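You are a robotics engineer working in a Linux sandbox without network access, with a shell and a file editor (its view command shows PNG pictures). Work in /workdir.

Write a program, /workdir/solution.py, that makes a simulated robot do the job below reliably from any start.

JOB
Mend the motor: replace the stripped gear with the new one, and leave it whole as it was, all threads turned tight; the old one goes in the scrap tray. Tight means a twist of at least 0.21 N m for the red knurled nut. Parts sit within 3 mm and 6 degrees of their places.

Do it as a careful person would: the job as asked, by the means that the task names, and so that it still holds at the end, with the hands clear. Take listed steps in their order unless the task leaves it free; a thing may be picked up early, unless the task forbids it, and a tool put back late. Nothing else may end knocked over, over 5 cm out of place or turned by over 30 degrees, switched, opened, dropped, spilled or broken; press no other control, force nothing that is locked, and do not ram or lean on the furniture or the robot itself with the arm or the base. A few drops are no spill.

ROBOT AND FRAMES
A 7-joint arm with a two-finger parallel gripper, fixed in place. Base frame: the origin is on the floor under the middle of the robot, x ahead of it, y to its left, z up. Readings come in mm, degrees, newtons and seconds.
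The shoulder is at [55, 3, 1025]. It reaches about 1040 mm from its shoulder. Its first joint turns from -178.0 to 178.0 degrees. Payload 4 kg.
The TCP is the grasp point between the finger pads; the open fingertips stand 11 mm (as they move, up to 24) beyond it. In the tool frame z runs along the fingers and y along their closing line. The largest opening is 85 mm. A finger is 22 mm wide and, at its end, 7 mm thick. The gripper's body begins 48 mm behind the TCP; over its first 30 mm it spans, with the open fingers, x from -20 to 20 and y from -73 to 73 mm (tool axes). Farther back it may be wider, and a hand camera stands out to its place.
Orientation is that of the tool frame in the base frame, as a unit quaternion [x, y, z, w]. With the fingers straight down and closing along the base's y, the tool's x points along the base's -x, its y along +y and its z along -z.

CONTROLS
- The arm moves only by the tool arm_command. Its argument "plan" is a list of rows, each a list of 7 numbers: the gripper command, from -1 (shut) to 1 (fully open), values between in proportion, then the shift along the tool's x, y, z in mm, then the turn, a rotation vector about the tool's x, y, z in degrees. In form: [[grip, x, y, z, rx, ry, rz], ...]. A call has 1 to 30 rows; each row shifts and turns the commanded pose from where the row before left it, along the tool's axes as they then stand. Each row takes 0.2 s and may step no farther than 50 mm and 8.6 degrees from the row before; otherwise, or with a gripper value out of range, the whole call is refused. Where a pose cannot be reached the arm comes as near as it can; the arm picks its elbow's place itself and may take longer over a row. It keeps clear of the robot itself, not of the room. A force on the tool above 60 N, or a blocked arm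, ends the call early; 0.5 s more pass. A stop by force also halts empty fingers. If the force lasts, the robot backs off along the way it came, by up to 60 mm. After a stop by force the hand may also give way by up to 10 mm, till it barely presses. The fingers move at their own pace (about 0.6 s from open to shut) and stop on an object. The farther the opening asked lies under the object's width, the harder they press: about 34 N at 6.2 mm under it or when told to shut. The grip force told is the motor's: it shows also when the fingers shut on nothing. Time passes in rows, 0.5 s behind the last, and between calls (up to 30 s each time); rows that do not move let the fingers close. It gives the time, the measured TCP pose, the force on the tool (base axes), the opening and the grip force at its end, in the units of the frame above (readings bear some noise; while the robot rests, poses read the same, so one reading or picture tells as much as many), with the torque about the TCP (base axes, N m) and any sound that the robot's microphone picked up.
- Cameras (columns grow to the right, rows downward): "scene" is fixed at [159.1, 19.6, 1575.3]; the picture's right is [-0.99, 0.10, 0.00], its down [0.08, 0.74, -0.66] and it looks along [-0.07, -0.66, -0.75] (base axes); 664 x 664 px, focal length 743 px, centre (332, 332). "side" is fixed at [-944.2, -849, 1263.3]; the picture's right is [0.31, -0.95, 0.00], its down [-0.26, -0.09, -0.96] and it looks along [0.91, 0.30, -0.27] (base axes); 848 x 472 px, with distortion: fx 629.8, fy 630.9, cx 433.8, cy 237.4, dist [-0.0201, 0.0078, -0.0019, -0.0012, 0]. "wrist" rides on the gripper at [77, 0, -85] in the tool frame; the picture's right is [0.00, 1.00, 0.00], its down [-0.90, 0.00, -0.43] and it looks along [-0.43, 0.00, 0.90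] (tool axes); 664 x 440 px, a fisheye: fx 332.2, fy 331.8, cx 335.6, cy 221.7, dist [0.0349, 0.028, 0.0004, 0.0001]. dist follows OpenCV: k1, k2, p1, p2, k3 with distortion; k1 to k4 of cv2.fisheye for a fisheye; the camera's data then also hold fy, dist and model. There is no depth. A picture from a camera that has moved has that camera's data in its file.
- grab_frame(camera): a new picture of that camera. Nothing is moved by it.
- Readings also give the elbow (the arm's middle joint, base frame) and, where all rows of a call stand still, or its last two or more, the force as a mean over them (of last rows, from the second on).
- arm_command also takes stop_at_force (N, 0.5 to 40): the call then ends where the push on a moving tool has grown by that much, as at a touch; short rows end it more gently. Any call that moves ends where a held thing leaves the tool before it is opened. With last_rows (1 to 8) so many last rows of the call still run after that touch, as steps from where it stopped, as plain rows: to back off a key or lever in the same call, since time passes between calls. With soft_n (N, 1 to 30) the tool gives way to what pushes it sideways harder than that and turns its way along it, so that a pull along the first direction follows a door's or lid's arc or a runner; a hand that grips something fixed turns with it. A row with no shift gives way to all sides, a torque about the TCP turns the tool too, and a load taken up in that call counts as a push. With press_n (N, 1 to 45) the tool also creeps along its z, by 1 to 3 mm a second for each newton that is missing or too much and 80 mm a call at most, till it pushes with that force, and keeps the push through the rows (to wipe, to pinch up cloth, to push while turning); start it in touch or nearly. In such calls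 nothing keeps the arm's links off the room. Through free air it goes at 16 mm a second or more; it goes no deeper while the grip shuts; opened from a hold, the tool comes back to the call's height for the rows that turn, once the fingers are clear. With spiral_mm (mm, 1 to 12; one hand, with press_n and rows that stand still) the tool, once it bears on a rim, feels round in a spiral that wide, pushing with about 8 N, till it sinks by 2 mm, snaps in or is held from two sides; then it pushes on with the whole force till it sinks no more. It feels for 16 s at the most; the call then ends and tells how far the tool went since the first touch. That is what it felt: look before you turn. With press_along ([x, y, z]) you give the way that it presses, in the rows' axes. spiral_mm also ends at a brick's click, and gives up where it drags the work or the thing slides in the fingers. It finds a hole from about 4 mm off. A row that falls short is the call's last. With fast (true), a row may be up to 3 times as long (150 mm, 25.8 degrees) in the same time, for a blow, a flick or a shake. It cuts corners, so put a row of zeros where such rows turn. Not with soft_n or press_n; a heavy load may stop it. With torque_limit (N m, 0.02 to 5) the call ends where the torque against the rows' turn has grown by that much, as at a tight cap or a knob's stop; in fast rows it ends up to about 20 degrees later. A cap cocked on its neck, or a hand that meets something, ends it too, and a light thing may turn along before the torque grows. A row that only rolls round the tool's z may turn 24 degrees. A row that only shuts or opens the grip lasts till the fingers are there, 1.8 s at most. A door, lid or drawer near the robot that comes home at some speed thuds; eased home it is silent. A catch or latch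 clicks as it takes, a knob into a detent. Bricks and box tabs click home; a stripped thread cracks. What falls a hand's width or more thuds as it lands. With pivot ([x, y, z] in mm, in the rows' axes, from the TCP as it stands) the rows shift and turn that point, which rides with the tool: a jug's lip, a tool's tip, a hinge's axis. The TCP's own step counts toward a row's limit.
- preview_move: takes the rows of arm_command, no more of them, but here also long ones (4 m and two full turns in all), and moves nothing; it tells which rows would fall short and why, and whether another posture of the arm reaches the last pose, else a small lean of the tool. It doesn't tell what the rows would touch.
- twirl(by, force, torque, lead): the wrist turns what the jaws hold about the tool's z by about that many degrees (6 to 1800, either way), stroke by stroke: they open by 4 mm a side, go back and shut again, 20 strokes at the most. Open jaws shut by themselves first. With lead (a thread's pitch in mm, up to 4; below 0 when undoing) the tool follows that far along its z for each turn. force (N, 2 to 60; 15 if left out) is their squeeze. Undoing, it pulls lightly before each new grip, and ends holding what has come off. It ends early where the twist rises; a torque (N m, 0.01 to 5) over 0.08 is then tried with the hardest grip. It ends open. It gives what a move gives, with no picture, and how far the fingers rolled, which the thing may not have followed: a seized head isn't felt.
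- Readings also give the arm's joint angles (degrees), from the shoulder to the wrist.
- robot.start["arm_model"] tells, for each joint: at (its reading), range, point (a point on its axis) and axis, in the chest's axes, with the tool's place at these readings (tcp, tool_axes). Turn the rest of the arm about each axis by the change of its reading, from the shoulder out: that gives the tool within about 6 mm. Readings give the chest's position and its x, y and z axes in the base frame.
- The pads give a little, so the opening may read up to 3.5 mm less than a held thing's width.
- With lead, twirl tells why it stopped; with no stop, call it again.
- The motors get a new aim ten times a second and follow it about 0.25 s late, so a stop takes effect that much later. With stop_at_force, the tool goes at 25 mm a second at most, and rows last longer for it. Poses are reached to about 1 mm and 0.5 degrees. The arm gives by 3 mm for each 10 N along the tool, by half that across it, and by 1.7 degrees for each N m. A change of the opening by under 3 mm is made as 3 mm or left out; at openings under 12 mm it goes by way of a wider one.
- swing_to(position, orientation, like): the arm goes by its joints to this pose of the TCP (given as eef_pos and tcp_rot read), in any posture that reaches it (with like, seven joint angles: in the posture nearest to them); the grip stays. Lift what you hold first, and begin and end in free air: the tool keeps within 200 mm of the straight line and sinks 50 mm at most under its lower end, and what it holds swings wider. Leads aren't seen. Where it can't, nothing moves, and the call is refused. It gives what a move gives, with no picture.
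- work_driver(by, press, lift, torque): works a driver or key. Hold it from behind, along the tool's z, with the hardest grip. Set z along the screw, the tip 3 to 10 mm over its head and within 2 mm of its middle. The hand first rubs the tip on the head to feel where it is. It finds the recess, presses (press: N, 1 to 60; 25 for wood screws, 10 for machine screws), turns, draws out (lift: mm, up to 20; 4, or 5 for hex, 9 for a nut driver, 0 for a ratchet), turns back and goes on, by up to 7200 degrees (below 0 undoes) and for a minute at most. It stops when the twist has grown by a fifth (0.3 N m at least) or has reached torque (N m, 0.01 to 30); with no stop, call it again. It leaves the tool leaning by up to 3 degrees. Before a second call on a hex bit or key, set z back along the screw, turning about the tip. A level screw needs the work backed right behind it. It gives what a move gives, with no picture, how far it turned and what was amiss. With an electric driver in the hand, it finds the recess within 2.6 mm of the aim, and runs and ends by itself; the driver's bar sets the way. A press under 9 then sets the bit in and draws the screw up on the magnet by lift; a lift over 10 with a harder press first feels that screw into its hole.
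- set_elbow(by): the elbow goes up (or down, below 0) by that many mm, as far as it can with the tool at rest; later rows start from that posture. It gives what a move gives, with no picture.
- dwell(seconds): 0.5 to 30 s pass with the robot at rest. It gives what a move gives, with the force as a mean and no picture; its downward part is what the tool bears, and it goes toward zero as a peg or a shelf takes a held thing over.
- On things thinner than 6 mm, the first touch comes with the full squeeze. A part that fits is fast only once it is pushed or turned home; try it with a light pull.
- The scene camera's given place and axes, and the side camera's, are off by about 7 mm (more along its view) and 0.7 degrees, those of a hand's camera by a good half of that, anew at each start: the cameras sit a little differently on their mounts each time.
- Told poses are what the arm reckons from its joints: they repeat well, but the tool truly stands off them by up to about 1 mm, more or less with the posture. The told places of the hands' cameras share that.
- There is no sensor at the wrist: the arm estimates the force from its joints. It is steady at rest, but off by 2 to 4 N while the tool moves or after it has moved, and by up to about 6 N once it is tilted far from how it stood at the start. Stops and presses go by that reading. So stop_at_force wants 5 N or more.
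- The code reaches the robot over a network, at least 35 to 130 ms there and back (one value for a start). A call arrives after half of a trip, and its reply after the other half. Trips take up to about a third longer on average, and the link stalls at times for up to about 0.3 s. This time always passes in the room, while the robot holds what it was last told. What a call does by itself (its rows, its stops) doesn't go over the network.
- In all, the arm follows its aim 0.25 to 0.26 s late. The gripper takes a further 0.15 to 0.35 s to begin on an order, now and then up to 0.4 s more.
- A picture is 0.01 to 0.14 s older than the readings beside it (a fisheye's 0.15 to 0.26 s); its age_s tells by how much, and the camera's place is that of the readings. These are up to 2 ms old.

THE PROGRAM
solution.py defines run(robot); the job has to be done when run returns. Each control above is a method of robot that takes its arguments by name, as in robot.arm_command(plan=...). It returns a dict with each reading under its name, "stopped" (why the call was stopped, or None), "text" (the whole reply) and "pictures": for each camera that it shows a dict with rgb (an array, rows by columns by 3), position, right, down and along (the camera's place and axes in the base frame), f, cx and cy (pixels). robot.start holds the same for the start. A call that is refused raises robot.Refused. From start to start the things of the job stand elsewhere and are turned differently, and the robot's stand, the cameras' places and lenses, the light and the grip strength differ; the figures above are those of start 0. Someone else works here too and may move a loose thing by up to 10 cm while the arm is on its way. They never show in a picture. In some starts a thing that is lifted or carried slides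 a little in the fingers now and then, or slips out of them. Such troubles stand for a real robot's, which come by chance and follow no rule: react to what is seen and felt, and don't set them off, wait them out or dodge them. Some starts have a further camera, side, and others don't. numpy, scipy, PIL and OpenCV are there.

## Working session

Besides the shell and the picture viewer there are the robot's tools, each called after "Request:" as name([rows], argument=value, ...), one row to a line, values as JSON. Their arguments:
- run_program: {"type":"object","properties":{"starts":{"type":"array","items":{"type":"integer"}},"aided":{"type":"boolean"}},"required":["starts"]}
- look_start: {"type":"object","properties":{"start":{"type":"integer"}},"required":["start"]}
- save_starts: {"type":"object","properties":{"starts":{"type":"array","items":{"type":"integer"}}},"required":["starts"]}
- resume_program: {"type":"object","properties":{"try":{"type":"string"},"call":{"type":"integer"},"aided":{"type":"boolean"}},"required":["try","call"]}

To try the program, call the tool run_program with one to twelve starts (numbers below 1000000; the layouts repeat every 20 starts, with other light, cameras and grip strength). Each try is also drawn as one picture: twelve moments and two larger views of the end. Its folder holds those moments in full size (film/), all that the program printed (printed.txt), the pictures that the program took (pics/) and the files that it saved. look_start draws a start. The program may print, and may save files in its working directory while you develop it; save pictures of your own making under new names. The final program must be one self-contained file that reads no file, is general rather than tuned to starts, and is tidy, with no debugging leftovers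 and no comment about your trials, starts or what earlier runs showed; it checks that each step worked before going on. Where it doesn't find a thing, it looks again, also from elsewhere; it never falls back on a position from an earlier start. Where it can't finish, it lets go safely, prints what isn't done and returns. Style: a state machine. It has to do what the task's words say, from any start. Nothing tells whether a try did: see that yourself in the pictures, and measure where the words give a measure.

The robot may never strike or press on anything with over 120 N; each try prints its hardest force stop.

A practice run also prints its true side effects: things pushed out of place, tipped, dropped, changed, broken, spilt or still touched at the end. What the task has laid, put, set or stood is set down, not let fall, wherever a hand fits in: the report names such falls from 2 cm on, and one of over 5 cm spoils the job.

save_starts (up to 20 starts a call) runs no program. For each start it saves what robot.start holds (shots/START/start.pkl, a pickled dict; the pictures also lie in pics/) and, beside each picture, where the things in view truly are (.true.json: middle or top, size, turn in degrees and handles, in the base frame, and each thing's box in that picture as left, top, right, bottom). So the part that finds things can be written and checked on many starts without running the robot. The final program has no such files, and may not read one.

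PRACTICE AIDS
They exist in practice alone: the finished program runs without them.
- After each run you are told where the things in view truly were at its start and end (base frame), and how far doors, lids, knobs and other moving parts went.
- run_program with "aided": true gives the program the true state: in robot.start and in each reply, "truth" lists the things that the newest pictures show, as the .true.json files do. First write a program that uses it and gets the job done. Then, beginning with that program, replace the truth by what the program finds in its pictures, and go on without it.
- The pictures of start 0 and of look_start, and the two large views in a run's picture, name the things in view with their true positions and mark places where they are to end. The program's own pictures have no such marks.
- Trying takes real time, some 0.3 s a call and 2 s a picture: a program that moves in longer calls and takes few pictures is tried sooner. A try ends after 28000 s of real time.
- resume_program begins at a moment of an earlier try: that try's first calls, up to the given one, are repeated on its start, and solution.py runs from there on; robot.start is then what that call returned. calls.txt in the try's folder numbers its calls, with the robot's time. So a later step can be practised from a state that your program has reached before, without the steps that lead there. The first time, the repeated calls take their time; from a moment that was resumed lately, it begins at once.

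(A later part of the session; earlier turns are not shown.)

Request:
run_program(starts=[41,43,52,53,54,55,56,57,58,59], aided=true)

```text
start 41: the program ran to its end; ended at 632 s after 389 calls; force stops 0; side effects: none; picture: runs/017_start41/film.png
truly, at the start (base frame, mm): new gear middle [271.0, -786.0, 748.0], turned -4.0 degrees; gear middle [241.0, -674.0, 812.0], turned -135.0 degrees; gear middle [279.0, -636.0, 812.0], turned -135.0 degrees; black retaining plate middle [244.0, -639.0, 828.0], turned -135.0 degrees; brass axle sleeve middle [249.0, -644.0, 844.0], turned -135.0 degrees; red knurled nut middle [249.0, -644.0, 859.0], turned -135.0 degrees; stripped gear middle [228.0, -622.0, 812.0], turned -135.0 degrees; scrap tray top [143.0, -578.0, 746.0], turned -135.0 degrees; yellow rig lead middle [524.0, -250.0, 745.0]; red rig lead middle [429.0, -345.0, 745.0]; yellow lead plug middle [589.0, -366.0, 748.0], turned -135.0 degrees; red lead plug middle [545.0, -411.0, 748.0], turned -135.0 degrees; yellow lead plug middle [640.0, -315.0, 748.0], turned -135.0 degrees; red lead plug middle [494.0, -462.0, 748.0], turned -135.0 degrees
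truly, at the end (base frame, mm): new gear middle [228.0, -622.0, 812.0], turned 0.0 degrees; gear middle [241.0, -674.0, 812.0], turned -135.0 degrees; gear middle [279.0, -636.0, 812.0], turned -135.0 degrees; black retaining plate middle [244.0, -639.0, 828.0], turned -135.0 degrees; brass axle sleeve middle [250.0, -644.0, 844.0], turned -135.0 degrees; red knurled nut middle [249.0, -644.0, 859.0], turned 70.0 degrees; stripped gear middle [143.0, -579.0, 752.0], turned -135.0 degrees; scrap tray top [143.0, -578.0, 746.0], turned -135.0 degrees; scrap tray middle [143.0, -578.0, 756.0], turned -135.0 degrees; green driver board middle [26.0, -844.0, 761.0], turned -45.0 degrees; leaflet middle [445.0, -840.0, 875.0], turned -133.0 degrees; black interface board middle [-36.0, -906.0, 761.0], turned -45.0 degrees; red lead plug middle [494.0, -462.0, 748.0], turned -135.0 degrees; red rig lead middle [429.0, -345.0, 745.0]; board rest middle [-34.0, -908.0, 749.0], turned -135.0 degrees
136 PARK: the retaining plate slipped out of the fingers
389 The motor is mended: new gear in, nut tight, stripped gear in the scrap tray.

start 43: the program ran to its end; ended at 562 s after 338 calls; force stops 0; side effects: none; picture: runs/017_start43/film.png
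truly, at the start (base frame, mm): new gear middle [156.0, -637.0, 748.0], turned 69.0 degrees; gear middle [277.0, -568.0, 812.0], turned -135.0 degrees; gear middle [315.0, -530.0, 812.0], turned -135.0 degrees; black retaining plate middle [279.0, -533.0, 828.0], turned -135.0 degrees; brass axle sleeve middle [285.0, -538.0, 844.0], turned -135.0 degrees; red knurled nut middle [285.0, -538.0, 859.0], turned -135.0 degrees; stripped gear middle [263.0, -516.0, 812.0], turned -135.0 degrees; scrap tray top [124.0, -489.0, 746.0], turned 84.0 degrees; scrap tray middle [124.0, -489.0, 756.0], turned 84.0 degrees; red rig lead middle [464.0, -239.0, 745.0]; red lead plug middle [529.0, -356.0, 748.0], turned -135.0 degrees; red lead plug middle [580.0, -305.0, 748.0], turned -135.0 degrees
truly, at the end (base frame, mm): new gear middle [263.0, -516.0, 812.0], turned 129.0 degrees; gear middle [277.0, -568.0, 812.0], turned -135.0 degrees; gear middle [315.0, -530.0, 812.0], turned -135.0 degrees; black retaining plate middle [280.0, -533.0, 828.0], turned -135.0 degrees; brass axle sleeve middle [285.0, -538.0, 844.0], turned -135.0 degrees; red knurled nut middle [285.0, -538.0, 859.0], turned 75.0 degrees; stripped gear middle [124.0, -490.0, 752.0], turned -96.0 degrees; scrap tray top [124.0, -489.0, 746.0], turned 84.0 degrees; scrap tray middle [124.0, -489.0, 756.0], turned 84.0 degrees; green driver board middle [61.0, -738.0, 761.0], turned -45.0 degrees; black interface board middle [-1.0, -800.0, 761.0], turned -45.0 degrees; board rest middle [1.0, -802.0, 749.0], turned -135.0 degrees; leaflet middle [490.0, -727.0, 875.0], turned -130.0 degrees
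338 The motor is mended: new gear in, nut tight, stripped gear in the scrap tray.

start 52: the program ran to its end; ended at 546 s after 338 calls; force stops 0; side effects: none; picture: runs/017_start52/film.png
truly, at the start (base frame, mm): new gear middle [86.0, -463.0, 748.0], turned 146.0 degrees; gear middle [277.0, -427.0, 812.0], turned -135.0 degrees; gear middle [315.0, -389.0, 812.0], turned -135.0 degrees; black retaining plate middle [279.0, -391.0, 828.0], turned -135.0 degrees; brass axle sleeve middle [285.0, -397.0, 844.0], turned -135.0 degrees; red knurled nut middle [285.0, -397.0, 859.0], turned -135.0 degrees; stripped gear middle [263.0, -375.0, 812.0], turned -135.0 degrees; scrap tray top [412.0, -298.0, 746.0], turned -135.0 degrees; green driver board middle [61.0, -596.0, 761.0], turned -45.0 degrees; black interface board middle [-1.0, -658.0, 761.0], turned -45.0 degrees; board rest middle [1.0, -660.0, 749.0], turned -135.0 degrees
truly, at the end (base frame, mm): new gear middle [263.0, -375.0, 812.0], turned -123.0 degrees; gear middle [277.0, -427.0, 812.0], turned -135.0 degrees; gear middle [315.0, -389.0, 812.0], turned -135.0 degrees; black retaining plate middle [280.0, -392.0, 828.0], turned -135.0 degrees; brass axle sleeve middle [285.0, -397.0, 844.0], turned -135.0 degrees; red knurled nut middle [285.0, -397.0, 859.0], turned 83.0 degrees; stripped gear middle [413.0, -298.0, 752.0], turned -136.0 degrees; scrap tray top [412.0, -298.0, 746.0], turned -135.0 degrees; scrap tray middle [412.0, -298.0, 756.0], turned -135.0 degrees; red lead plug middle [529.0, -214.0, 748.0], turned -135.0 degrees; red rig lead middle [464.0, -98.0, 745.0]; red lead plug middle [580.0, -163.0, 748.0], turned -135.0 degrees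; leaflet middle [482.0, -596.0, 875.0], turned -136.0 degrees; yellow lead plug middle [625.0, -119.0, 748.0], turned -135.0 degrees; yellow rig lead middle [560.0, -2.0, 745.0]; yellow lead plug middle [676.0, -68.0, 748.0], turned -135.0 degrees
338 The motor is mended: new gear in, nut tight, stripped gear in the scrap tray.

start 53: the program ran to its end; ended at 630 s after 377 calls; force stops 0; side effects: none; picture: runs/017_start53/film.png
truly, at the start (base frame, mm): new gear middle [129.0, -604.0, 748.0], turned 125.0 degrees; gear middle [241.0, -533.0, 812.0], turned -135.0 degrees; gear middle [279.0, -495.0, 812.0], turned -135.0 degrees; black retaining plate middle [244.0, -497.0, 828.0], turned -135.0 degrees; brass axle sleeve middle [250.0, -503.0, 844.0], turned -135.0 degrees; red knurled nut middle [250.0, -503.0, 859.0], turned -135.0 degrees; stripped gear middle [228.0, -481.0, 812.0], turned -135.0 degrees; scrap tray top [135.0, -438.0, 746.0], turned -122.0 degrees; scrap tray middle [135.0, -438.0, 756.0], turned -122.0 degrees; red rig lead middle [429.0, -204.0, 745.0]
truly, at the end (base frame, mm): new gear middle [228.0, -481.0, 812.0], turned 124.0 degrees; gear middle [241.0, -533.0, 812.0], turned -135.0 degrees; gear middle [279.0, -495.0, 812.0], turned -135.0 degrees; black retaining plate middle [244.0, -498.0, 828.0], turned -135.0 degrees; brass axle sleeve middle [250.0, -503.0, 844.0], turned -135.0 degrees; red knurled nut middle [250.0, -503.0, 859.0], turned 73.0 degrees; stripped gear middle [135.0, -438.0, 752.0], turned -122.0 degrees; scrap tray top [135.0, -438.0, 746.0], turned -122.0 degrees; scrap tray middle [135.0, -438.0, 756.0], turned -122.0 degrees; green driver board middle [26.0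, -702.0, 761.0], turned -45.0 degrees; leaflet middle [444.0, -689.0, 875.0], turned -127.0 degrees; black interface board middle [-36.0, -764.0, 761.0], turned -45.0 degrees; board rest middle [-34.0, -766.0, 749.0], turned -135.0 degrees; red rig lead middle [429.0, -204.0, 745.0]; red lead plug middle [494.0, -320.0, 748.0], turned -135.0 degrees
377 The motor is mended: new gear in, nut tight, stripped gear in the scrap tray.

start 54: the program ran to its end; ended at 591 s after 344 calls; force stops 0; side effects: none; picture: runs/017_start54/film.png
truly, at the start (base frame, mm): new gear middle [451.0, -393.0, 748.0], turned 165.0 degrees; gear middle [418.0, -568.0, 812.0], turned -135.0 degrees; gear middle [456.0, -530.0, 812.0], turned -135.0 degrees; black retaining plate middle [421.0, -533.0, 828.0], turned -135.0 degrees; brass axle sleeve middle [426.0, -538.0, 844.0], turned -135.0 degrees; red knurled nut middle [426.0, -538.0, 859.0], turned -135.0 degrees; stripped gear middle [404.0, -516.0, 812.0], turned -135.0 degrees; scrap tray top [554.0, -439.0, 746.0], turned -135.0 degrees; scrap tray middle [554.0, -439.0, 756.0], turned -135.0 degrees; red rig lead middle [605.0, -239.0, 745.0]
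truly, at the end (base frame, mm): new gear middle [405.0, -517.0, 812.0], turned 150.0 degrees; gear middle [418.0, -568.0, 812.0], turned -135.0 degrees; gear middle [456.0, -530.0, 812.0], turned -135.0 degrees; black retaining plate middle [421.0, -533.0, 828.0], turned -134.0 degrees; brass axle sleeve middle [426.0, -539.0, 844.0], turned -135.0 degrees; red knurled nut middle [426.0, -538.0, 859.0], turned -155.0 degrees; stripped gear middle [554.0, -439.0, 752.0], turned -135.0 degrees; scrap tray top [554.0, -439.0, 746.0], turned -135.0 degrees; scrap tray middle [554.0, -439.0, 756.0], turned -135.0 degrees; red lead plug middle [671.0, -356.0, 748.0], turned -135.0 degrees; red rig lead middle [605.0, -239.0, 745.0]; red lead plug middle [722.0, -305.0, 748.0], turned -135.0 degrees; leaflet middle [619.0, -713.0, 875.0], turned -134.0 degrees; yellow lead plug middle [766.0, -260.0, 748.0], turned -135.0 degrees; yellow rig lead middle [701.0, -144.0, 745.0]; yellow lead plug middle [817.0, -209.0, 748.0], turned -135.0 degrees
344 The motor is mended: new gear in, nut tight, stripped gear in the scrap tray.

start 55: the program ran to its end; ended at 599 s after 377 calls; force stops 0; side effects: none; picture: runs/017_start55/film.png
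truly, at the start (base frame, mm): new gear middle [388.0, -615.0, 748.0], turned 110.0 degrees; gear middle [277.0, -568.0, 812.0], turned -135.0 degrees; gear middle [315.0, -530.0, 812.0], turned -135.0 degrees; black retaining plate middle [279.0, -533.0, 828.0], turned -135.0 degrees; brass axle sleeve middle [285.0, -538.0, 844.0], turned -135.0 degrees; red knurled nut middle [285.0, -538.0, 859.0], turned -135.0 degrees; stripped gear middle [263.0, -516.0, 812.0], turned -135.0 degrees; scrap tray top [412.0, -439.0, 746.0], turned -135.0 degrees; scrap tray middle [412.0, -439.0, 756.0], turned -135.0 degrees; green driver board middle [62.0, -738.0, 761.0], turned -45.0 degrees
truly, at the end (base frame, mm): new gear middle [263.0, -516.0, 812.0], turned 121.0 degrees; gear middle [277.0, -568.0, 812.0], turned -137.0 degrees; gear middle [315.0, -530.0, 812.0], turned -135.0 degrees; black retaining plate middle [280.0, -533.0, 828.0], turned -135.0 degrees; brass axle sleeve middle [285.0, -539.0, 844.0], turned -135.0 degrees; red knurled nut middle [285.0, -538.0, 859.0], turned 71.0 degrees; stripped gear middle [411.0, -440.0, 752.0], turned -135.0 degrees; scrap tray top [412.0, -439.0, 746.0], turned -135.0 degrees; scrap tray middle [412.0, -439.0, 756.0], turned -135.0 degrees; red lead plug middle [529.0, -355.0, 748.0], turned -135.0 degrees; red rig lead middle [464.0, -239.0, 745.0]; red lead plug middle [580.0, -305.0, 748.0], turned -135.0 degrees; leaflet middle [487.0, -735.0, 875.0], turned -133.0 degrees; yellow lead plug middle [625.0, -260.0, 748.0], turned -135.0 degrees; yellow rig lead middle [560.0, -144.0, 745.0]; yellow lead plug middle [676.0, -209.0, 748.0], turned -135.0 degrees
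128 GRASP: the retaining plate slipped out of the fingers
137 GRASP: the retaining plate slipped out of the fingers
377 The motor is mended: new gear in, nut tight, stripped gear in the scrap tray.

start 56: the program ran to its end; ended at 584 s after 345 calls; force stops 0; side effects: none; picture: runs/017_start56/film.png
truly, at the start (base frame, mm): new gear middle [262.0, -618.0, 748.0], turned -91.0 degrees; gear middle [206.0, -568.0, 812.0], turned -135.0 degrees; gear middle [244.0, -530.0, 812.0], turned -135.0 degrees; black retaining plate middle [209.0, -533.0, 828.0], turned -135.0 degrees; brass axle sleeve middle [214.0, -538.0, 844.0], turned -135.0 degrees; red knurled nut middle [214.0, -538.0, 859.0], turned -135.0 degrees; stripped gear middle [192.0, -516.0, 812.0], turned -135.0 degrees; scrap tray top [341.0, -439.0, 746.0], turned -135.0 degrees; scrap tray middle [341.0, -439.0, 756.0], turned -135.0 degrees; green driver board middle [-9.0, -738.0, 761.0], turned -45.0 degrees
truly, at the end (base frame, mm): new gear middle [192.0, -516.0, 812.0], turned 90.0 degrees; gear middle [206.0, -568.0, 812.0], turned -135.0 degrees; gear middle [244.0, -530.0, 812.0], turned -135.0 degrees; black retaining plate middle [209.0, -533.0, 828.0], turned -135.0 degrees; brass axle sleeve middle [215.0, -538.0, 844.0], turned -135.0 degrees; red knurled nut middle [214.0, -538.0, 859.0], turned 70.0 degrees; stripped gear middle [343.0, -438.0, 752.0], turned -135.0 degrees; scrap tray top [341.0, -439.0, 746.0], turned -135.0 degrees; scrap tray middle [341.0, -439.0, 756.0], turned -135.0 degrees; red lead plug middle [459.0, -356.0, 748.0], turned -135.0 degrees; red rig lead middle [393.0, -239.0, 745.0]; red lead plug middle [510.0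, -305.0, 748.0], turned -135.0 degrees; leaflet middle [427.0, -736.0, 875.0], turned -135.0 degrees; yellow lead plug middle [554.0, -260.0, 748.0], turned -135.0 degrees; yellow rig lead middle [489.0, -144.0, 745.0]; yellow lead plug middle [605.0, -209.0, 748.0], turned -135.0 degrees
345 The motor is mended: new gear in, nut tight, stripped gear in the scrap tray.

start 57: the program ran to its end; ended at 554 s after 348 calls; force stops 0; side effects: none; picture: runs/017_start57/film.png
truly, at the start (base frame, mm): new gear middle [216.0, -731.0, 748.0], turned 125.0 degrees; gear middle [242.0, -603.0, 812.0], turned -135.0 degrees; gear middle [280.0, -565.0, 812.0], turned -135.0 degrees; black retaining plate middle [244.0, -568.0, 828.0], turned -135.0 degrees; brass axle sleeve middle [250.0, -573.0, 844.0], turned -135.0 degrees; red knurled nut middle [250.0, -573.0, 859.0], turned -135.0 degrees; stripped gear middle [228.0, -552.0, 812.0], turned -135.0 degrees; scrap tray top [377.0, -474.0, 746.0], turned -135.0 degrees; scrap tray middle [377.0, -474.0, 756.0], turned -135.0 degrees; red rig lead middle [429.0, -275.0, 745.0]; red lead plug middle [494.0, -391.0, 748.0], turned -135.0 degrees
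truly, at the end (base frame, mm): new gear middle [228.0, -552.0, 812.0], turned 140.0 degrees; gear middle [242.0, -603.0, 812.0], turned -135.0 degrees; gear middle [280.0, -565.0, 812.0], turned -135.0 degrees; black retaining plate middle [244.0, -568.0, 828.0], turned -134.0 degrees; brass axle sleeve middle [250.0, -574.0, 844.0], turned -135.0 degrees; red knurled nut middle [250.0, -573.0, 859.0], turned 71.0 degrees; stripped gear middle [376.0, -475.0, 752.0], turned -136.0 degrees; scrap tray top [377.0, -474.0, 746.0], turned -135.0 degrees; scrap tray middle [377.0, -474.0, 756.0], turned -135.0 degrees; red lead plug middle [494.0, -391.0, 748.0], turned -135.0 degrees; red rig lead middle [429.0, -275.0, 745.0]; leaflet middle [416.0, -742.0, 875.0], turned -135.0 degrees; red lead plug middle [545.0, -340.0, 748.0], turned -135.0 degrees; yellow lead plug middle [590.0, -295.0, 748.0], turned -135.0 degrees; yellow rig lead middle [524.0, -179.0, 745.0]; yellow lead plug middle [640.0, -244.0, 748.0], turned -135.0 degrees
348 The motor is mended: new gear in, nut tight, stripped gear in the scrap tray.

start 58: the program ran to its end; ended at 545 s after 352 calls; force stops 0; side effects: none; picture: runs/017_start58/film.png
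truly, at the start (base frame, mm): new gear middle [106.0, -709.0, 748.0], turned 142.0 degrees; gear middle [206.0, -639.0, 812.0], turned -135.0 degrees; gear middle [244.0, -601.0, 812.0], turned -135.0 degrees; black retaining plate middle [209.0, -603.0, 828.0], turned -135.0 degrees; brass axle sleeve middle [214.0, -609.0, 844.0], turned -135.0 degrees; red knurled nut middle [214.0, -609.0, 859.0], turned -135.0 degrees; stripped gear middle [192.0, -587.0, 812.0], turned -135.0 degrees; scrap tray top [341.0, -510.0, 746.0], turned -135.0 degrees
truly, at the end (base frame, mm): new gear middle [192.0, -587.0, 812.0], turned 143.0 degrees; gear middle [206.0, -639.0, 812.0], turned -135.0 degrees; gear middle [244.0, -601.0, 812.0], turned -135.0 degrees; black retaining plate middle [209.0, -604.0, 828.0], turned -135.0 degrees; brass axle sleeve middle [215.0, -610.0, 844.0], turned -150.0 degrees; red knurled nut middle [214.0, -609.0, 859.0], turned 70.0 degrees; stripped gear middle [341.0, -510.0, 752.0], turned -136.0 degrees; scrap tray top [341.0, -510.0, 746.0], turned -135.0 degrees; scrap tray middle [341.0, -510.0, 756.0], turned -135.0 degrees; red lead plug middle [459.0, -426.0, 748.0], turned -135.0 degrees; leaflet middle [367.0, -762.0, 875.0], turned -137.0 degrees; red rig lead middle [393.0, -310.0, 745.0]; red lead plug middle [510.0, -375.0, 748.0], turned -135.0 degrees; yellow lead plug middle [554.0, -331.0, 748.0], turned -135.0 degrees; yellow rig lead middle [489.0, -215.0, 745.0]; yellow lead plug middle [605.0, -280.0, 748.0], turned -135.0 degrees
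352 The motor is mended: new gear in, nut tight, stripped gear in the scrap tray.

start 59: the program ran to its end; ended at 540 s after 332 calls; force stops 0; side effects: none; picture: runs/017_start59/film.png
truly, at the start (base frame, mm): new gear middle [178.0, -544.0, 748.0], turned 63.0 degrees; gear middle [312.0, -533.0, 812.0], turned -135.0 degrees; gear middle [350.0, -495.0, 812.0], turned -135.0 degrees; black retaining plate middle [315.0, -497.0, 828.0], turned -135.0 degrees; brass axle sleeve middle [320.0, -503.0, 844.0], turned -135.0 degrees; red knurled nut middle [320.0, -503.0, 859.0], turned -135.0 degrees; stripped gear middle [298.0, -481.0, 812.0], turned -135.0 degrees; scrap tray top [448.0, -404.0, 746.0], turned -135.0 degrees; green driver board middle [97.0, -702.0, 761.0], turned -45.0 degrees; scrap tray middle [448.0, -404.0, 756.0], turned -135.0 degrees
truly, at the end (base frame, mm): new gear middle [298.0, -481.0, 812.0], turned 63.0 degrees; gear middle [312.0, -533.0, 812.0], turned -135.0 degrees; gear middle [350.0, -495.0, 812.0], turned -135.0 degrees; black retaining plate middle [315.0, -498.0, 828.0], turned -135.0 degrees; brass axle sleeve middle [321.0, -503.0, 844.0], turned -135.0 degrees; red knurled nut middle [320.0, -503.0, 859.0], turned 80.0 degrees; stripped gear middle [449.0, -403.0, 752.0], turned 44.0 degrees; scrap tray top [448.0, -404.0, 746.0], turned -135.0 degrees; scrap tray middle [448.0, -404.0, 756.0], turned -135.0 degrees; red lead plug middle [565.0, -320.0, 748.0], turned -135.0 degrees; red rig lead middle [499.0, -204.0, 745.0]; red lead plug middle [616.0, -269.0, 748.0], turned -135.0 degrees; leaflet middle [496.0, -673.0, 875.0], turned -135.0 degrees; yellow lead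 plug middle [660.0, -225.0, 748.0], turned -135.0 degrees; yellow rig lead middle [595.0, -108.0, 745.0]; yellow lead plug middle [711.0, -174.0, 748.0], turned -135.0 degrees
332 The motor is mended: new gear in, nut tight, stripped gear in the scrap tray.
```

```bash
cd /workdir; ls; cat dev/build.sh; ls runs | tail -30
```

```text
dev
pics
runs
shots
solution.py
src
start0
versions
#!/bin/bash
cd /workdir; cat src/a_vision.py src/b_arm.py src/c_job.py > src/main.py
if [ "$1" = final ]; then cp src/main.py solution.py; else cat src/main.py dev/wrap.py > solution.py; echo "$2" >> solution.py; fi
python -m pyflakes src/main.py 2>/dev/null; python -c "import ast;ast.parse(open('solution.py').read())"
015_start11
015_start12
015_start13
015_start14
015_start15
015_start16
015_start17
015_start18
016_start40
016_start41
016_start42
016_start43
016_start44
016_start45
016_start46
016_start47
016_start48
016_start49
016_start50
016_start51
017_start41
017_start43
017_start52
017_start53
017_start54
017_start55
017_start56
017_start57
017_start58
017_start59
```

```bash
cd /workdir; cat src/a_vision.py
```

```text
"""Mend the hub motor: swap the stripped gear for the new one and put everything back.

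Lengths are in mm, angles in degrees. A heading is the direction in which the wrist camera
stands from the fingers. Heights on the motor are counted from the bench mat.
"""
import math
from dataclasses import dataclass, replace
from enum import Enum, auto
from functools import cached_property

import cv2
import numpy as np
from scipy.optimize import least_squares
from scipy.spatial import ConvexHull
from scipy.spatial.transform import Rotation

UP = np.array([0.0, 0.0, 1.0])

BENCH_HEIGHTS = range(670, 821, 15)     # where a bench top is looked for
BOLT_PLACES = ((53, 58), (53, -58), (-53, 58), (-53, -58))
BODY_RADIUS, BODY_TOP = 56.0, 77.0
PIN_CIRCLE, PIN_TOP = 31.0, 84.5
AXLE_RADIUS, AXLE_TOP = 6.0, 123.0
THREAD_PITCH = 1.75
TRAY_FLOOR = 4.0


def wrap(angle, period=360.0):
    return (angle + period / 2) % period - period / 2


def towards(angle):
    angle = np.radians(angle)
    return np.stack([np.cos(angle), np.sin(angle), 0.0 * angle], -1)


def bearing(vector):
    return math.degrees(math.atan2(vector[1], vector[0]))


def spin(angle):
    return np.array([towards(angle), towards(angle + 90), UP]).T


def at_height(point, z):
    return np.array([point[0], point[1], z], float)


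def apart(a, b):
    return np.linalg.norm((np.asarray(a) - b)[..., :2], axis=-1)


def grid(centre, half, step):
    """Points of a level square round `centre`; rows run along y, columns along x."""
    offsets = np.arange(-round(half / step), round(half / step) + 1) * step
    x, y = np.meshgrid(offsets, offsets)
    return centre + np.dstack([x, y, 0 * x])


# ---------------------------------------------------------------- the things and their outlines
# An outline is a set of points on upright walls: rows of x, y, normal x, normal y, lowest z, highest z.

def circle(radius, low, high, count=36, centre=(0, 0, 0), inward=False):
    out = towards(np.arange(count) * 360.0 / count)
    return np.c_[(centre + radius * out)[:, :2], (-out if inward else out)[:, :2],
                 np.full(count, low), np.full(count, high)]


def rectangle(half_x, half_y, low, high):
    along = np.linspace(-0.85, 0.85, 12)
    return np.array([row for s in (-1, 1) for k in along for row in
                     ([s * half_x, k * half_y, s, 0, low, high], [k * half_x, s * half_y, 0, s, low, high])])


def plate_outline(arms):
    hub = circle(13.0, 0, 16)
    rows = [hub[np.max([hub[:, 2:4] @ towards(angle)[:2] for angle in arms], 0) < 0.9]]
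    for angle in arms:
        arm, side = towards(angle), towards(angle + 90)
        eye = circle(8.2, 0, 2.6, 24, PIN_CIRCLE * arm)
        rows += [eye[eye[:, 2:4] @ arm[:2] > -0.7], circle(4.8, 0, 2.6, 12, PIN_CIRCLE * arm, inward=True)]
        rows += [[[*(r * arm + 4.9 * s * side)[:2], *(s * side)[:2], 0, 2.6]] for r in (16, 19, 22) for s in (-1, 1)]
    return np.vstack(rows)


@dataclass(frozen=True, eq=False)
class Thing:
    name: str
    colour: str             # the View channel that is high inside the outline
    outline: np.ndarray
    blob: tuple             # radii of a disc of that colour and of a ring round it that lacks it
    height: float
    radius: float           # of its footprint
    period: float = 0.0     # its symmetry, where its turn matters
    good_fit: float = 0.7
    width: float = 0.0      # between the fingers
    seat: float = 0.0       # height of its underside on the motor
    tip_gap: float = 1.5    # of the fingertips above its underside
    lying: bool = False     # then the outline holds the points of its two rims


def on_its_side(part, **looks):
    """A round part that lies with its axis along x."""
    rim = part.width / 2 * (towards(np.arange(0, 360, 10.0))[:, ::-1] + UP)
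    rims = np.vstack([rim + [side * part.height / 2, 0, 0] for side in (-1, 1)])
    return replace(part, outline=rims, height=part.width, period=180, good_fit=0.75, lying=True, **looks)


NUT = Thing('red nut', 'red', circle(15.45, 0.9, 14.1), (13, 23, 29), 15, 16, width=31, seat=109.5, tip_gap=2)
SLEEVE = Thing('brass sleeve', 'brass', circle(10.1, 0.2, 15.7), (9, 17, 23), 16, 11, width=20, seat=94, tip_gap=2)
PLATE = Thing('retaining plate', 'dark', plate_outline((0, 120, 240)), (11, 20, 26), 16, 39,
              period=120, good_fit=0.5, width=26.5, seat=78, tip_gap=5.5)
OLD_GEAR = Thing('stripped gear', 'brown', circle(11.0, 13, 13, inward=True), (17, 26, 32), 13, 20,
                 width=38, seat=64)
NEW_GEAR = Thing('new gear', 'dark', np.vstack([circle(9.0, 13, 13), circle(6.0, 13, 13, 24, inward=True)]),
                 (9, 12, 17), 13, 20, width=39, seat=64)
TRAY = Thing('scrap tray', 'yellow', rectangle(45, 55, 8, 27), (40, 72, 82), 28, 72, period=180, good_fit=0.55)
BASE = Thing('base plate', 'blue', rectangle(65, 70, 0, 6), (), 6, 96, period=180)
BOLT = Thing('bolt', 'steel', circle(5.4, 10, 10), (), 10, 6, good_fit=0.75)
LYING = {NUT: on_its_side(NUT), SLEEVE: on_its_side(SLEEVE), OLD_GEAR: on_its_side(OLD_GEAR),
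         NEW_GEAR: on_its_side(NEW_GEAR, colour='glare', blob=(9, 24, 30))}
# What is left to go by against the motor's white gears, and between the fingers.
ON_MOTOR = {SLEEVE: replace(SLEEVE, colour='yellow', good_fit=0.55)}
IN_HAND = {**ON_MOTOR, PLATE: replace(PLATE, outline=plate_outline((0,)), good_fit=0.45)}


@dataclass
class Sighting:
    """The middle of a thing's underside, its turn, and how well its outline fits there."""
    position: np.ndarray
    yaw: float = 0.0
    score: float = 0.0
    lying: bool = False
    askew: bool = False     # it may rest on or against something


def within(points, seen, half_x, half_y):
    """Whether points lie over a rectangle that is placed and turned like a sighting."""
    return (abs((points - seen.position) @ spin(seen.yaw))[..., :2] < (half_x, half_y)).all(-1)


# ---------------------------------------------------------------- pictures

class View:
    """A picture with its camera's geometry. `mount` is the camera's shift and turn off its told pose.

    Colours are scaled so that the grey bench mat is 1, 1, 1.
    """

    def __init__(self, picture, mount):
        self.lens, self.mount = picture, mount
        rgb = np.asarray(picture['rgb'], np.float32) + 1
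        top, low = rgb.max(2), rgb.min(2)
        grey = (top - low < 0.22 * top) & (top > 0.5 * np.percentile(top, 85))
        self.rgb = rgb / np.median(rgb[grey] if grey.any() else rgb.reshape(-1, 3), axis=0)

    def pose(self, mount=None):
        mount = self.mount if mount is None else mount
        axes = np.array([self.lens['right'], self.lens['down'], self.lens['along']], float).T
        return (self.lens['position'] + axes @ mount[:3],
                axes @ Rotation.from_rotvec(mount[3:], degrees=True).as_matrix())

    @property
    def eye(self):
        return self.pose()[0]

    def project(self, points, mount=None):
        eye, axes = self.pose(mount)
        x, y, z = np.moveaxis((np.asarray(points, float) - eye) @ axes, -1, 0)
        if self.lens.get('model') == 'fisheye':
            r = np.hypot(x, y) + 1e-9
            angle = np.arctan2(r, z)
            scale = angle * np.polyval([*self.lens['dist'][3::-1], 1.0], angle ** 2) / r
        else:
            scale = 1 / np.maximum(z, 1e-3)
        return np.stack([self.lens['cx'] + self.lens['f'] * x * scale,
                         self.lens['cy'] + self.lens.get('fy', self.lens['f']) * y * scale], -1)

    def slide(self, point, z):
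        """The point at height z that appears where `point` does."""
        ray = point - self.eye
        return point + ray * (z - point[..., 2:]) / ray[..., 2:]

    def sample(self, channel, points):
        """A channel's values where these points (two leading axes) appear; 0 outside the picture."""
        pixels = np.clip(self.project(points), -10, 1e4).astype(np.float32)
        return cv2.remap(getattr(self, channel), pixels[..., 0], pixels[..., 1], cv2.INTER_LINEAR)

    def _tint(self, formula):
        return 1.5 * np.maximum(formula(*np.moveaxis(self.rgb, -1, 0)), 0) / (self.rgb.max(2) + 0.5)

    @cached_property
    def red(self):
        return self._tint(lambda r, g, b: r - g - abs(g - b))

    @cached_property
    def yellow(self):
        return self._tint(lambda r, g, b: np.minimum(r, g) - b)

    @cached_property
    def glare(self):
        level = np.clip(100 * self.rgb.mean(2), 1, 255)
        return np.clip(1.2 * (level / cv2.medianBlur(level.astype(np.uint8), 61) - 1.08), 0, 0.3)

    @cached_property
    def brass(self):
        return np.maximum(self.yellow, self.glare)

    @cached_property
    def brown(self):
        return self._tint(lambda r, g, b: 2 * np.min([r - g, 2 * (g - b), 2 * r - 3 * g + b], 0))

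    @cached_property
    def blue(self):
        return self._tint(lambda r, g, b: 2 * (b - r))

    @cached_property
    def steel(self):
        return 0.25 * self.rgb.mean(2) - self.blue

    @cached_property
    def dark(self):
        return -0.7 * np.log(self.rgb.mean(2) + 0.25)

    @cached_property
    def bare(self):
        """1 where the picture shows smooth grey mat."""
        rgb = cv2.GaussianBlur(self.rgb, (0, 0), 1.2)
        level = rgb.mean(2)
        slope = np.hypot(*np.gradient(np.log(level)))
        bare = (np.ptp(rgb, axis=2) < 0.1 * level + 0.02) & (slope < 0.035) & (level > 0.4) & (level < 1.35)
        return cv2.erode(bare.astype(np.float32), np.ones((3, 3)))


def silhouette(view, thing, position, yaw):
    """The outline as the camera sees it: points from the thing's middle, and their outward normals."""
    if thing.lying:
        rims = view.slide(position + thing.outline @ spin(yaw).T, position[2] + thing.height / 2) - position
        corners = rims[ConvexHull(rims[:, :2]).vertices]
        sides = np.roll(corners, -1, 0) - corners
        lengths = np.linalg.norm(sides, axis=1)
        way = np.linspace(0, lengths.sum(), 40, endpoint=False)
        index = np.searchsorted(lengths.cumsum(), way, 'right')
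        along = (sides / lengths[:, None])[index]
        return corners[index] + along * (way - (lengths.cumsum() - lengths)[index])[:, None], np.cross(along, UP)
    turn = spin(yaw)[:2, :2]
    points, normals = thing.outline[:, :2] @ turn.T, thing.outline[:, 2:4] @ turn.T
    wall_in_view = (((view.eye - position)[:2] - points) * normals).sum(1) > 0
    z = np.where(wall_in_view, thing.outline[:, 4], thing.outline[:, 5])
    return np.c_[points, z], np.c_[normals, 0 * z]


def seek(views, thing, guess, reach, step=1.5, any_turn=False):
    """The place within `reach` of a guess where the thing's colour steps most across its outline."""
    places = grid(guess.position, reach, step).reshape(-1, 1, 3)
    turns = [0.0]
    if thing.period:
        limit, turn_step = thing.period / 2 if any_turn else 10, math.degrees(1.5 * step / thing.radius)
        turns = np.linspace(-limit, limit, 2 * math.ceil(limit / turn_step) + 1)
    best = replace(guess, score=-math.inf)
    for turn in turns:
        scores = 0
        for view in views:
            points, normals = silhouette(view, thing, guess.position, guess.yaw + turn)
            inner, outer = (view.sample(thing.colour, places + points + gap * normals) for gap in (-step, step))
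            scores = scores + (inner - outer).mean(1) / len(views)
        if scores.max() > best.score:
            best = Sighting(places[scores.argmax(), 0], guess.yaw + turn, float(scores.max()))
    return best


def fit(views, thing, guess, reach=5.0, free_height=False):
    """Fit a thing's outline to the edges near a guess. The score is the share of it that is found."""
    found = seek(views, thing, guess, reach)
    position, yaw, bleed = found.position, found.yaw, 0.0
    stiffness = np.diag([1e-3] * 4 + [1e3 if free_height and len(views) == 1 else 2.0])
    for span in (2.4, 1.8, 1.4, 1.4):
        offsets = np.arange(-span, span + 0.01, 0.1)
        slopes, misses, strengths = [], [], []
        for view in views:
            points, normals = silhouette(view, thing, position, yaw)
            lines = (position + points)[:, None] + (bleed + offsets)[:, None] * normals[:, None]
            inner, outer = (view.sample(thing.colour, lines + gap * normals[:, None]) for gap in (-0.5, 0.5))
            steps = cv2.GaussianBlur(inner - outer, (7, 1), 1.5)
            peak = steps.argmax(1)
            rays = position + points - view.eye
            slopes.append(np.c_[normals[:, :2], free_height * (rays * normals).sum(1) / -rays[:, 2],
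                                np.radians(np.cross(points, normals)[:, 2]), np.ones(len(points))])
            misses.append(offsets[peak])
            strengths.append(steps.max(1) * (peak > 0) * (peak < len(offsets) - 1))
        slopes, misses, strengths = np.vstack(slopes), np.concatenate(misses), np.concatenate(strengths)
        weights = trust = np.clip(strengths / max(0.5 * np.percentile(strengths, 75), 0.05) - 0.3, 0, 1)
        for _ in range(6):
            change = np.linalg.solve(slopes.T * weights @ slopes + stiffness, slopes.T * weights @ misses)
            rest = misses - slopes @ change
            weights = trust / (1 + (rest / 0.5) ** 2)
        position, yaw, bleed = position + change[:3], yaw + change[3], np.clip(bleed + change[4], -1.0, 1.2)
    pixel = np.linalg.norm(position - views[0].eye) / views[0].lens['f']
    return Sighting(position, yaw, float(np.mean((trust > 0.2) & (abs(rest) < max(0.6, pixel)))), thing.lying)


def blobs(views, thing, centre, half, step=2.0, count=12, allowed=None):
    """The places, level with `centre`, where a patch of the thing's colour and size stands out in all views."""
    places = grid(centre, half, step)
    core, inner, outer = thing.blob
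    r = apart(grid(np.zeros(3), outer, step), np.zeros(3))
    disc, ring = r <= core, (r >= inner) & (r <= outer)
    kernel = (disc / disc.sum() - ring / ring.sum()).astype(np.float32)
    response = np.min([cv2.filter2D(view.sample(thing.colour, places), -1, kernel) for view in views], 0)
    peaks = (response >= cv2.dilate(response, np.ones_like(kernel, np.uint8))) & (response > 0.07)
    if allowed is not None:
        peaks &= allowed(places)
    order = np.argsort(-response[peaks])[:count]
    return [Sighting(place, 0.0, float(score)) for place, score in zip(places[peaks][order], response[peaks][order])]


def ring_mean(view, channel, centre, radius):
    return float(view.sample(channel, centre + radius * towards(np.arange(0, 360, 15.0))[None]).mean())


def matches(view, thing, seen):
    """Whether a fitted outline is that thing; both gears have the same bearing, so their colour decides."""
    if thing is NEW_GEAR and ring_mean(view, 'brown', seen.position + thing.height * UP, 14) > 0.25:
        return False
    return seen.score >= thing.good_fit


def spot(views, thing, centre, half, allowed=None, free_height=False):
    """Every thing of this kind that stands or lies about level with `centre`, the best fit first."""
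    step, found = 3.0 if thing is TRAY else 2.0, []
    for shape in filter(None, (thing, LYING.get(thing))):
        for blob in blobs(views, shape, centre + 0.75 * shape.height * UP, half, allowed=allowed):
            guess = seek(views, shape, Sighting(at_height(blob.position, centre[2])), 4 * step, step, any_turn=True)
            seen = fit(views, shape, guess, 3, free_height)
            if matches(views[0], shape, seen):
                found.append(seen)
    return sorted(found, key=lambda seen: -seen.score)


# ---------------------------------------------------------------- the motor and the bench

def spot_motor(view, centre, half, heights):
    """The foot of the motor: a red nut at the right height over a blue base plate. None if there is none."""
    best = Sighting(None, 0.0, 0.04)
    rise = NUT.seat + 0.75 * NUT.height
    for nut in blobs([view], NUT, at_height(centre, np.mean(heights) + rise), half, 3.0, count=8):
        for z in heights:
            foot = at_height(view.slide(nut.position, z + rise), z)
            base = seek([view], BASE, Sighting(foot), 9, 3.0, any_turn=True)
            if base.score * nut.score > best.score:
                best = replace(base, score=base.score * nut.score)
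    return None if best.position is None else best


def landmarks(base):
    """The four bolts and the nut, each with its place on a motor whose foot is sighted at `base`."""
    bolts = [(BOLT, base.position + spin(base.yaw) @ [x, y, 0]) for x, y in BOLT_PLACES]
    return bolts + [(NUT, base.position + NUT.seat * UP)]


def adjust(views, base, mount, rough, known_height):
    """The motor's pose and camera's mount that fit the landmarks best. The score counts those that agree."""
    marks = []
    for view in views:
        local = seek([view], BASE, base, 28, 2.0) if rough else base
        for index, (thing, place) in enumerate(landmarks(local)):
            seen = fit([view], thing, Sighting(place), 12 if rough else 4)
            middle = thing.outline[0, 4:].mean() * UP
            if seen.score >= thing.good_fit:
                marks.append((view, index, middle, view.project(seen.position + middle)))

    def errors(x):
        places = landmarks(Sighting(x[6:9], x[9]))
        misses = [view.project(places[index][1] + middle, x[:6]) - pixel for view, index, middle, pixel in marks]
        return np.concatenate(misses + [x[:3] / 15, x[3:6] / 1.5, [known_height * 10 * (x[8] - base.position[2])]])

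    result = least_squares(errors, np.r_[mount, base.position, base.yaw], loss='soft_l1', f_scale=0.5)
    agreeing = (np.linalg.norm(result.fun[:2 * len(marks)].reshape(-1, 2), axis=1) < 1.2).sum()
    return Sighting(result.x[6:9], result.x[9], agreeing), result.x[:6]


def calibrate(views, base, mount, known_height=False):
    """Refine the motor's pose, and in place the camera's mount, so that all views agree. None if they don't."""
    turns = (0,) if known_height else (0, 90)   # the base plate is so nearly square that either may be right
    base, mount[:] = max((adjust(views, replace(base, yaw=base.yaw + turn), mount, True, known_height)
                          for turn in turns), key=lambda result: result[0].score)
    base, mount[:] = adjust(views, base, mount, False, known_height)
    return base if base.score >= 2 * len(views) + 2 else None


def spot_stripped_gear(views, foot):
    """The direction from the axle to the brown gear, or None."""
    def brownness(angle):
        top = foot + PIN_CIRCLE * towards(angle) + (OLD_GEAR.seat + OLD_GEAR.height) * UP
        return np.mean([ring_mean(view, 'brown', top, 14) - ring_mean(view, 'brown', top, 8) for view in views])

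    angle = max(range(0, 360, 2), key=brownness)
    return float(angle) if brownness(angle) > 0.1 else None


class Bench:
    """A map round the motor of where the mat is bare, kept up to date from the wrist camera."""
    HALF, STEP = 450, 3.0
    FINGER_ROW = 25     # the fingers show from about this many rows under the picture's centre on

    def __init__(self, motor):
        self.motor, self.foot = motor, motor.position
        self.cells = grid(self.foot, self.HALF, self.STEP)
        self.from_axle = apart(self.cells, self.foot)
        self.bare = np.zeros(self.from_axle.shape, bool)
        self.once_mat = self.from_axle < BASE.radius

    def update(self, view, held=None):
        """Take over what a view shows of the mat. `held` is the middle and radius of a part in the fingers."""
        pixels = view.project(self.cells)
        seen = ((pixels > 2).all(-1) & (pixels[..., 0] < view.rgb.shape[1] - 3)
                & (pixels[..., 1] < view.lens['cy'] + self.FINGER_ROW)
                & (apart(self.cells, view.eye) < 1.3 * (view.eye[2] - self.foot[2])))
        blockers = [(self.foot + z * UP, r) for z, r in ((30, 58), (55, 58), (80, 55), (100, 25), (120, 22))]
        for centre, radius in blockers + ([held] if held else []):
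            share = (centre[2] - self.foot[2]) / (view.eye[2] - self.foot[2])
            seen &= apart(self.cells + share * (view.eye - self.cells), centre) > radius
        self.bare[seen] = view.sample('bare', self.cells)[seen] > 0.5
        self.once_mat |= self.mat()

    def _distance_to(self, mask):
        return self.STEP * cv2.distanceTransform((~mask).astype(np.uint8), cv2.DIST_L2, 5)

    def _at(self, values, points):
        index = np.clip(np.round((points - self.cells[0, 0])[..., :2] / self.STEP).astype(int), 0, len(values) - 1)
        return values[index[..., 1], index[..., 0]]

    def mat(self):
        """The bare cells that belong to the mat round the motor; small specks count as bare."""
        _, labels, stats, _ = cv2.connectedComponentsWithStats((~self.bare).astype(np.uint8))
        bare = self.bare | (stats[labels, cv2.CC_STAT_AREA] < 12)
        _, labels = cv2.connectedComponents(bare.astype(np.uint8), connectivity=4)
        return bare & np.isin(labels, labels[bare & (self.from_axle > 75) & (self.from_axle < 115)])

    def room(self, points):
        """How far the bare mat reaches round each point."""
        return self._at(self._distance_to(~self.mat()), points)

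    def near_mat(self, points):
        return self._at(self._distance_to(self.mat()), points) < 70

    def was_free(self, points):
        return self._at(self._distance_to(self.once_mat), points) < 12

    def clearance_gauge(self, known, target=None, radius=0.0):
        """A function that tells how near points come, sideways, to anything as high, other than a target.

        Apart from the motor and the `known` things, what isn't bare mat is taken to be as high as a tray,
        and to rise like a leaning card away from the mat.
        """
        flat = self.mat() | (self.from_axle < BASE.radius + 6)
        if target is not None:
            flat |= apart(self.cells, target) < radius + 14
        if TRAY in known:
            flat |= within(self.cells, known[TRAY], 45 + 14, 55 + 14)
        heights = np.where(flat, 0, np.maximum(TRAY.height, 1.8 * self._distance_to(flat)))
        for thing, seen in known.items():
            if thing is TRAY:
                heights[within(self.cells, seen, 47, 57) & ~within(self.cells, seen, 41, 51)] = TRAY.height
            else:
                heights[apart(self.cells, seen.position) < thing.width / 2 + 2] = thing.height
        heights[within(self.cells, self.motor, 68, 73)] = BOLT.height
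        for reach, top in ((BODY_RADIUS, BODY_TOP - 15), (BODY_RADIUS - 5, BODY_TOP),
                           (PIN_CIRCLE + 4, PIN_TOP), (AXLE_RADIUS + 4, AXLE_TOP)):
            heights[self.from_axle < reach] = top
        levels = np.arange(0, 250, 10)
        distances = np.dstack([self._distance_to(heights > level) - self._distance_to(heights <= level)
                               for level in levels])

        def gauge(points):
            layer = np.clip((points[:, 2] - self.foot[2] - 3) // 10, 0, len(levels) - 1).astype(int)
            return float(self._at(distances, points)[np.arange(len(points)), layer].min())

        return gauge
```

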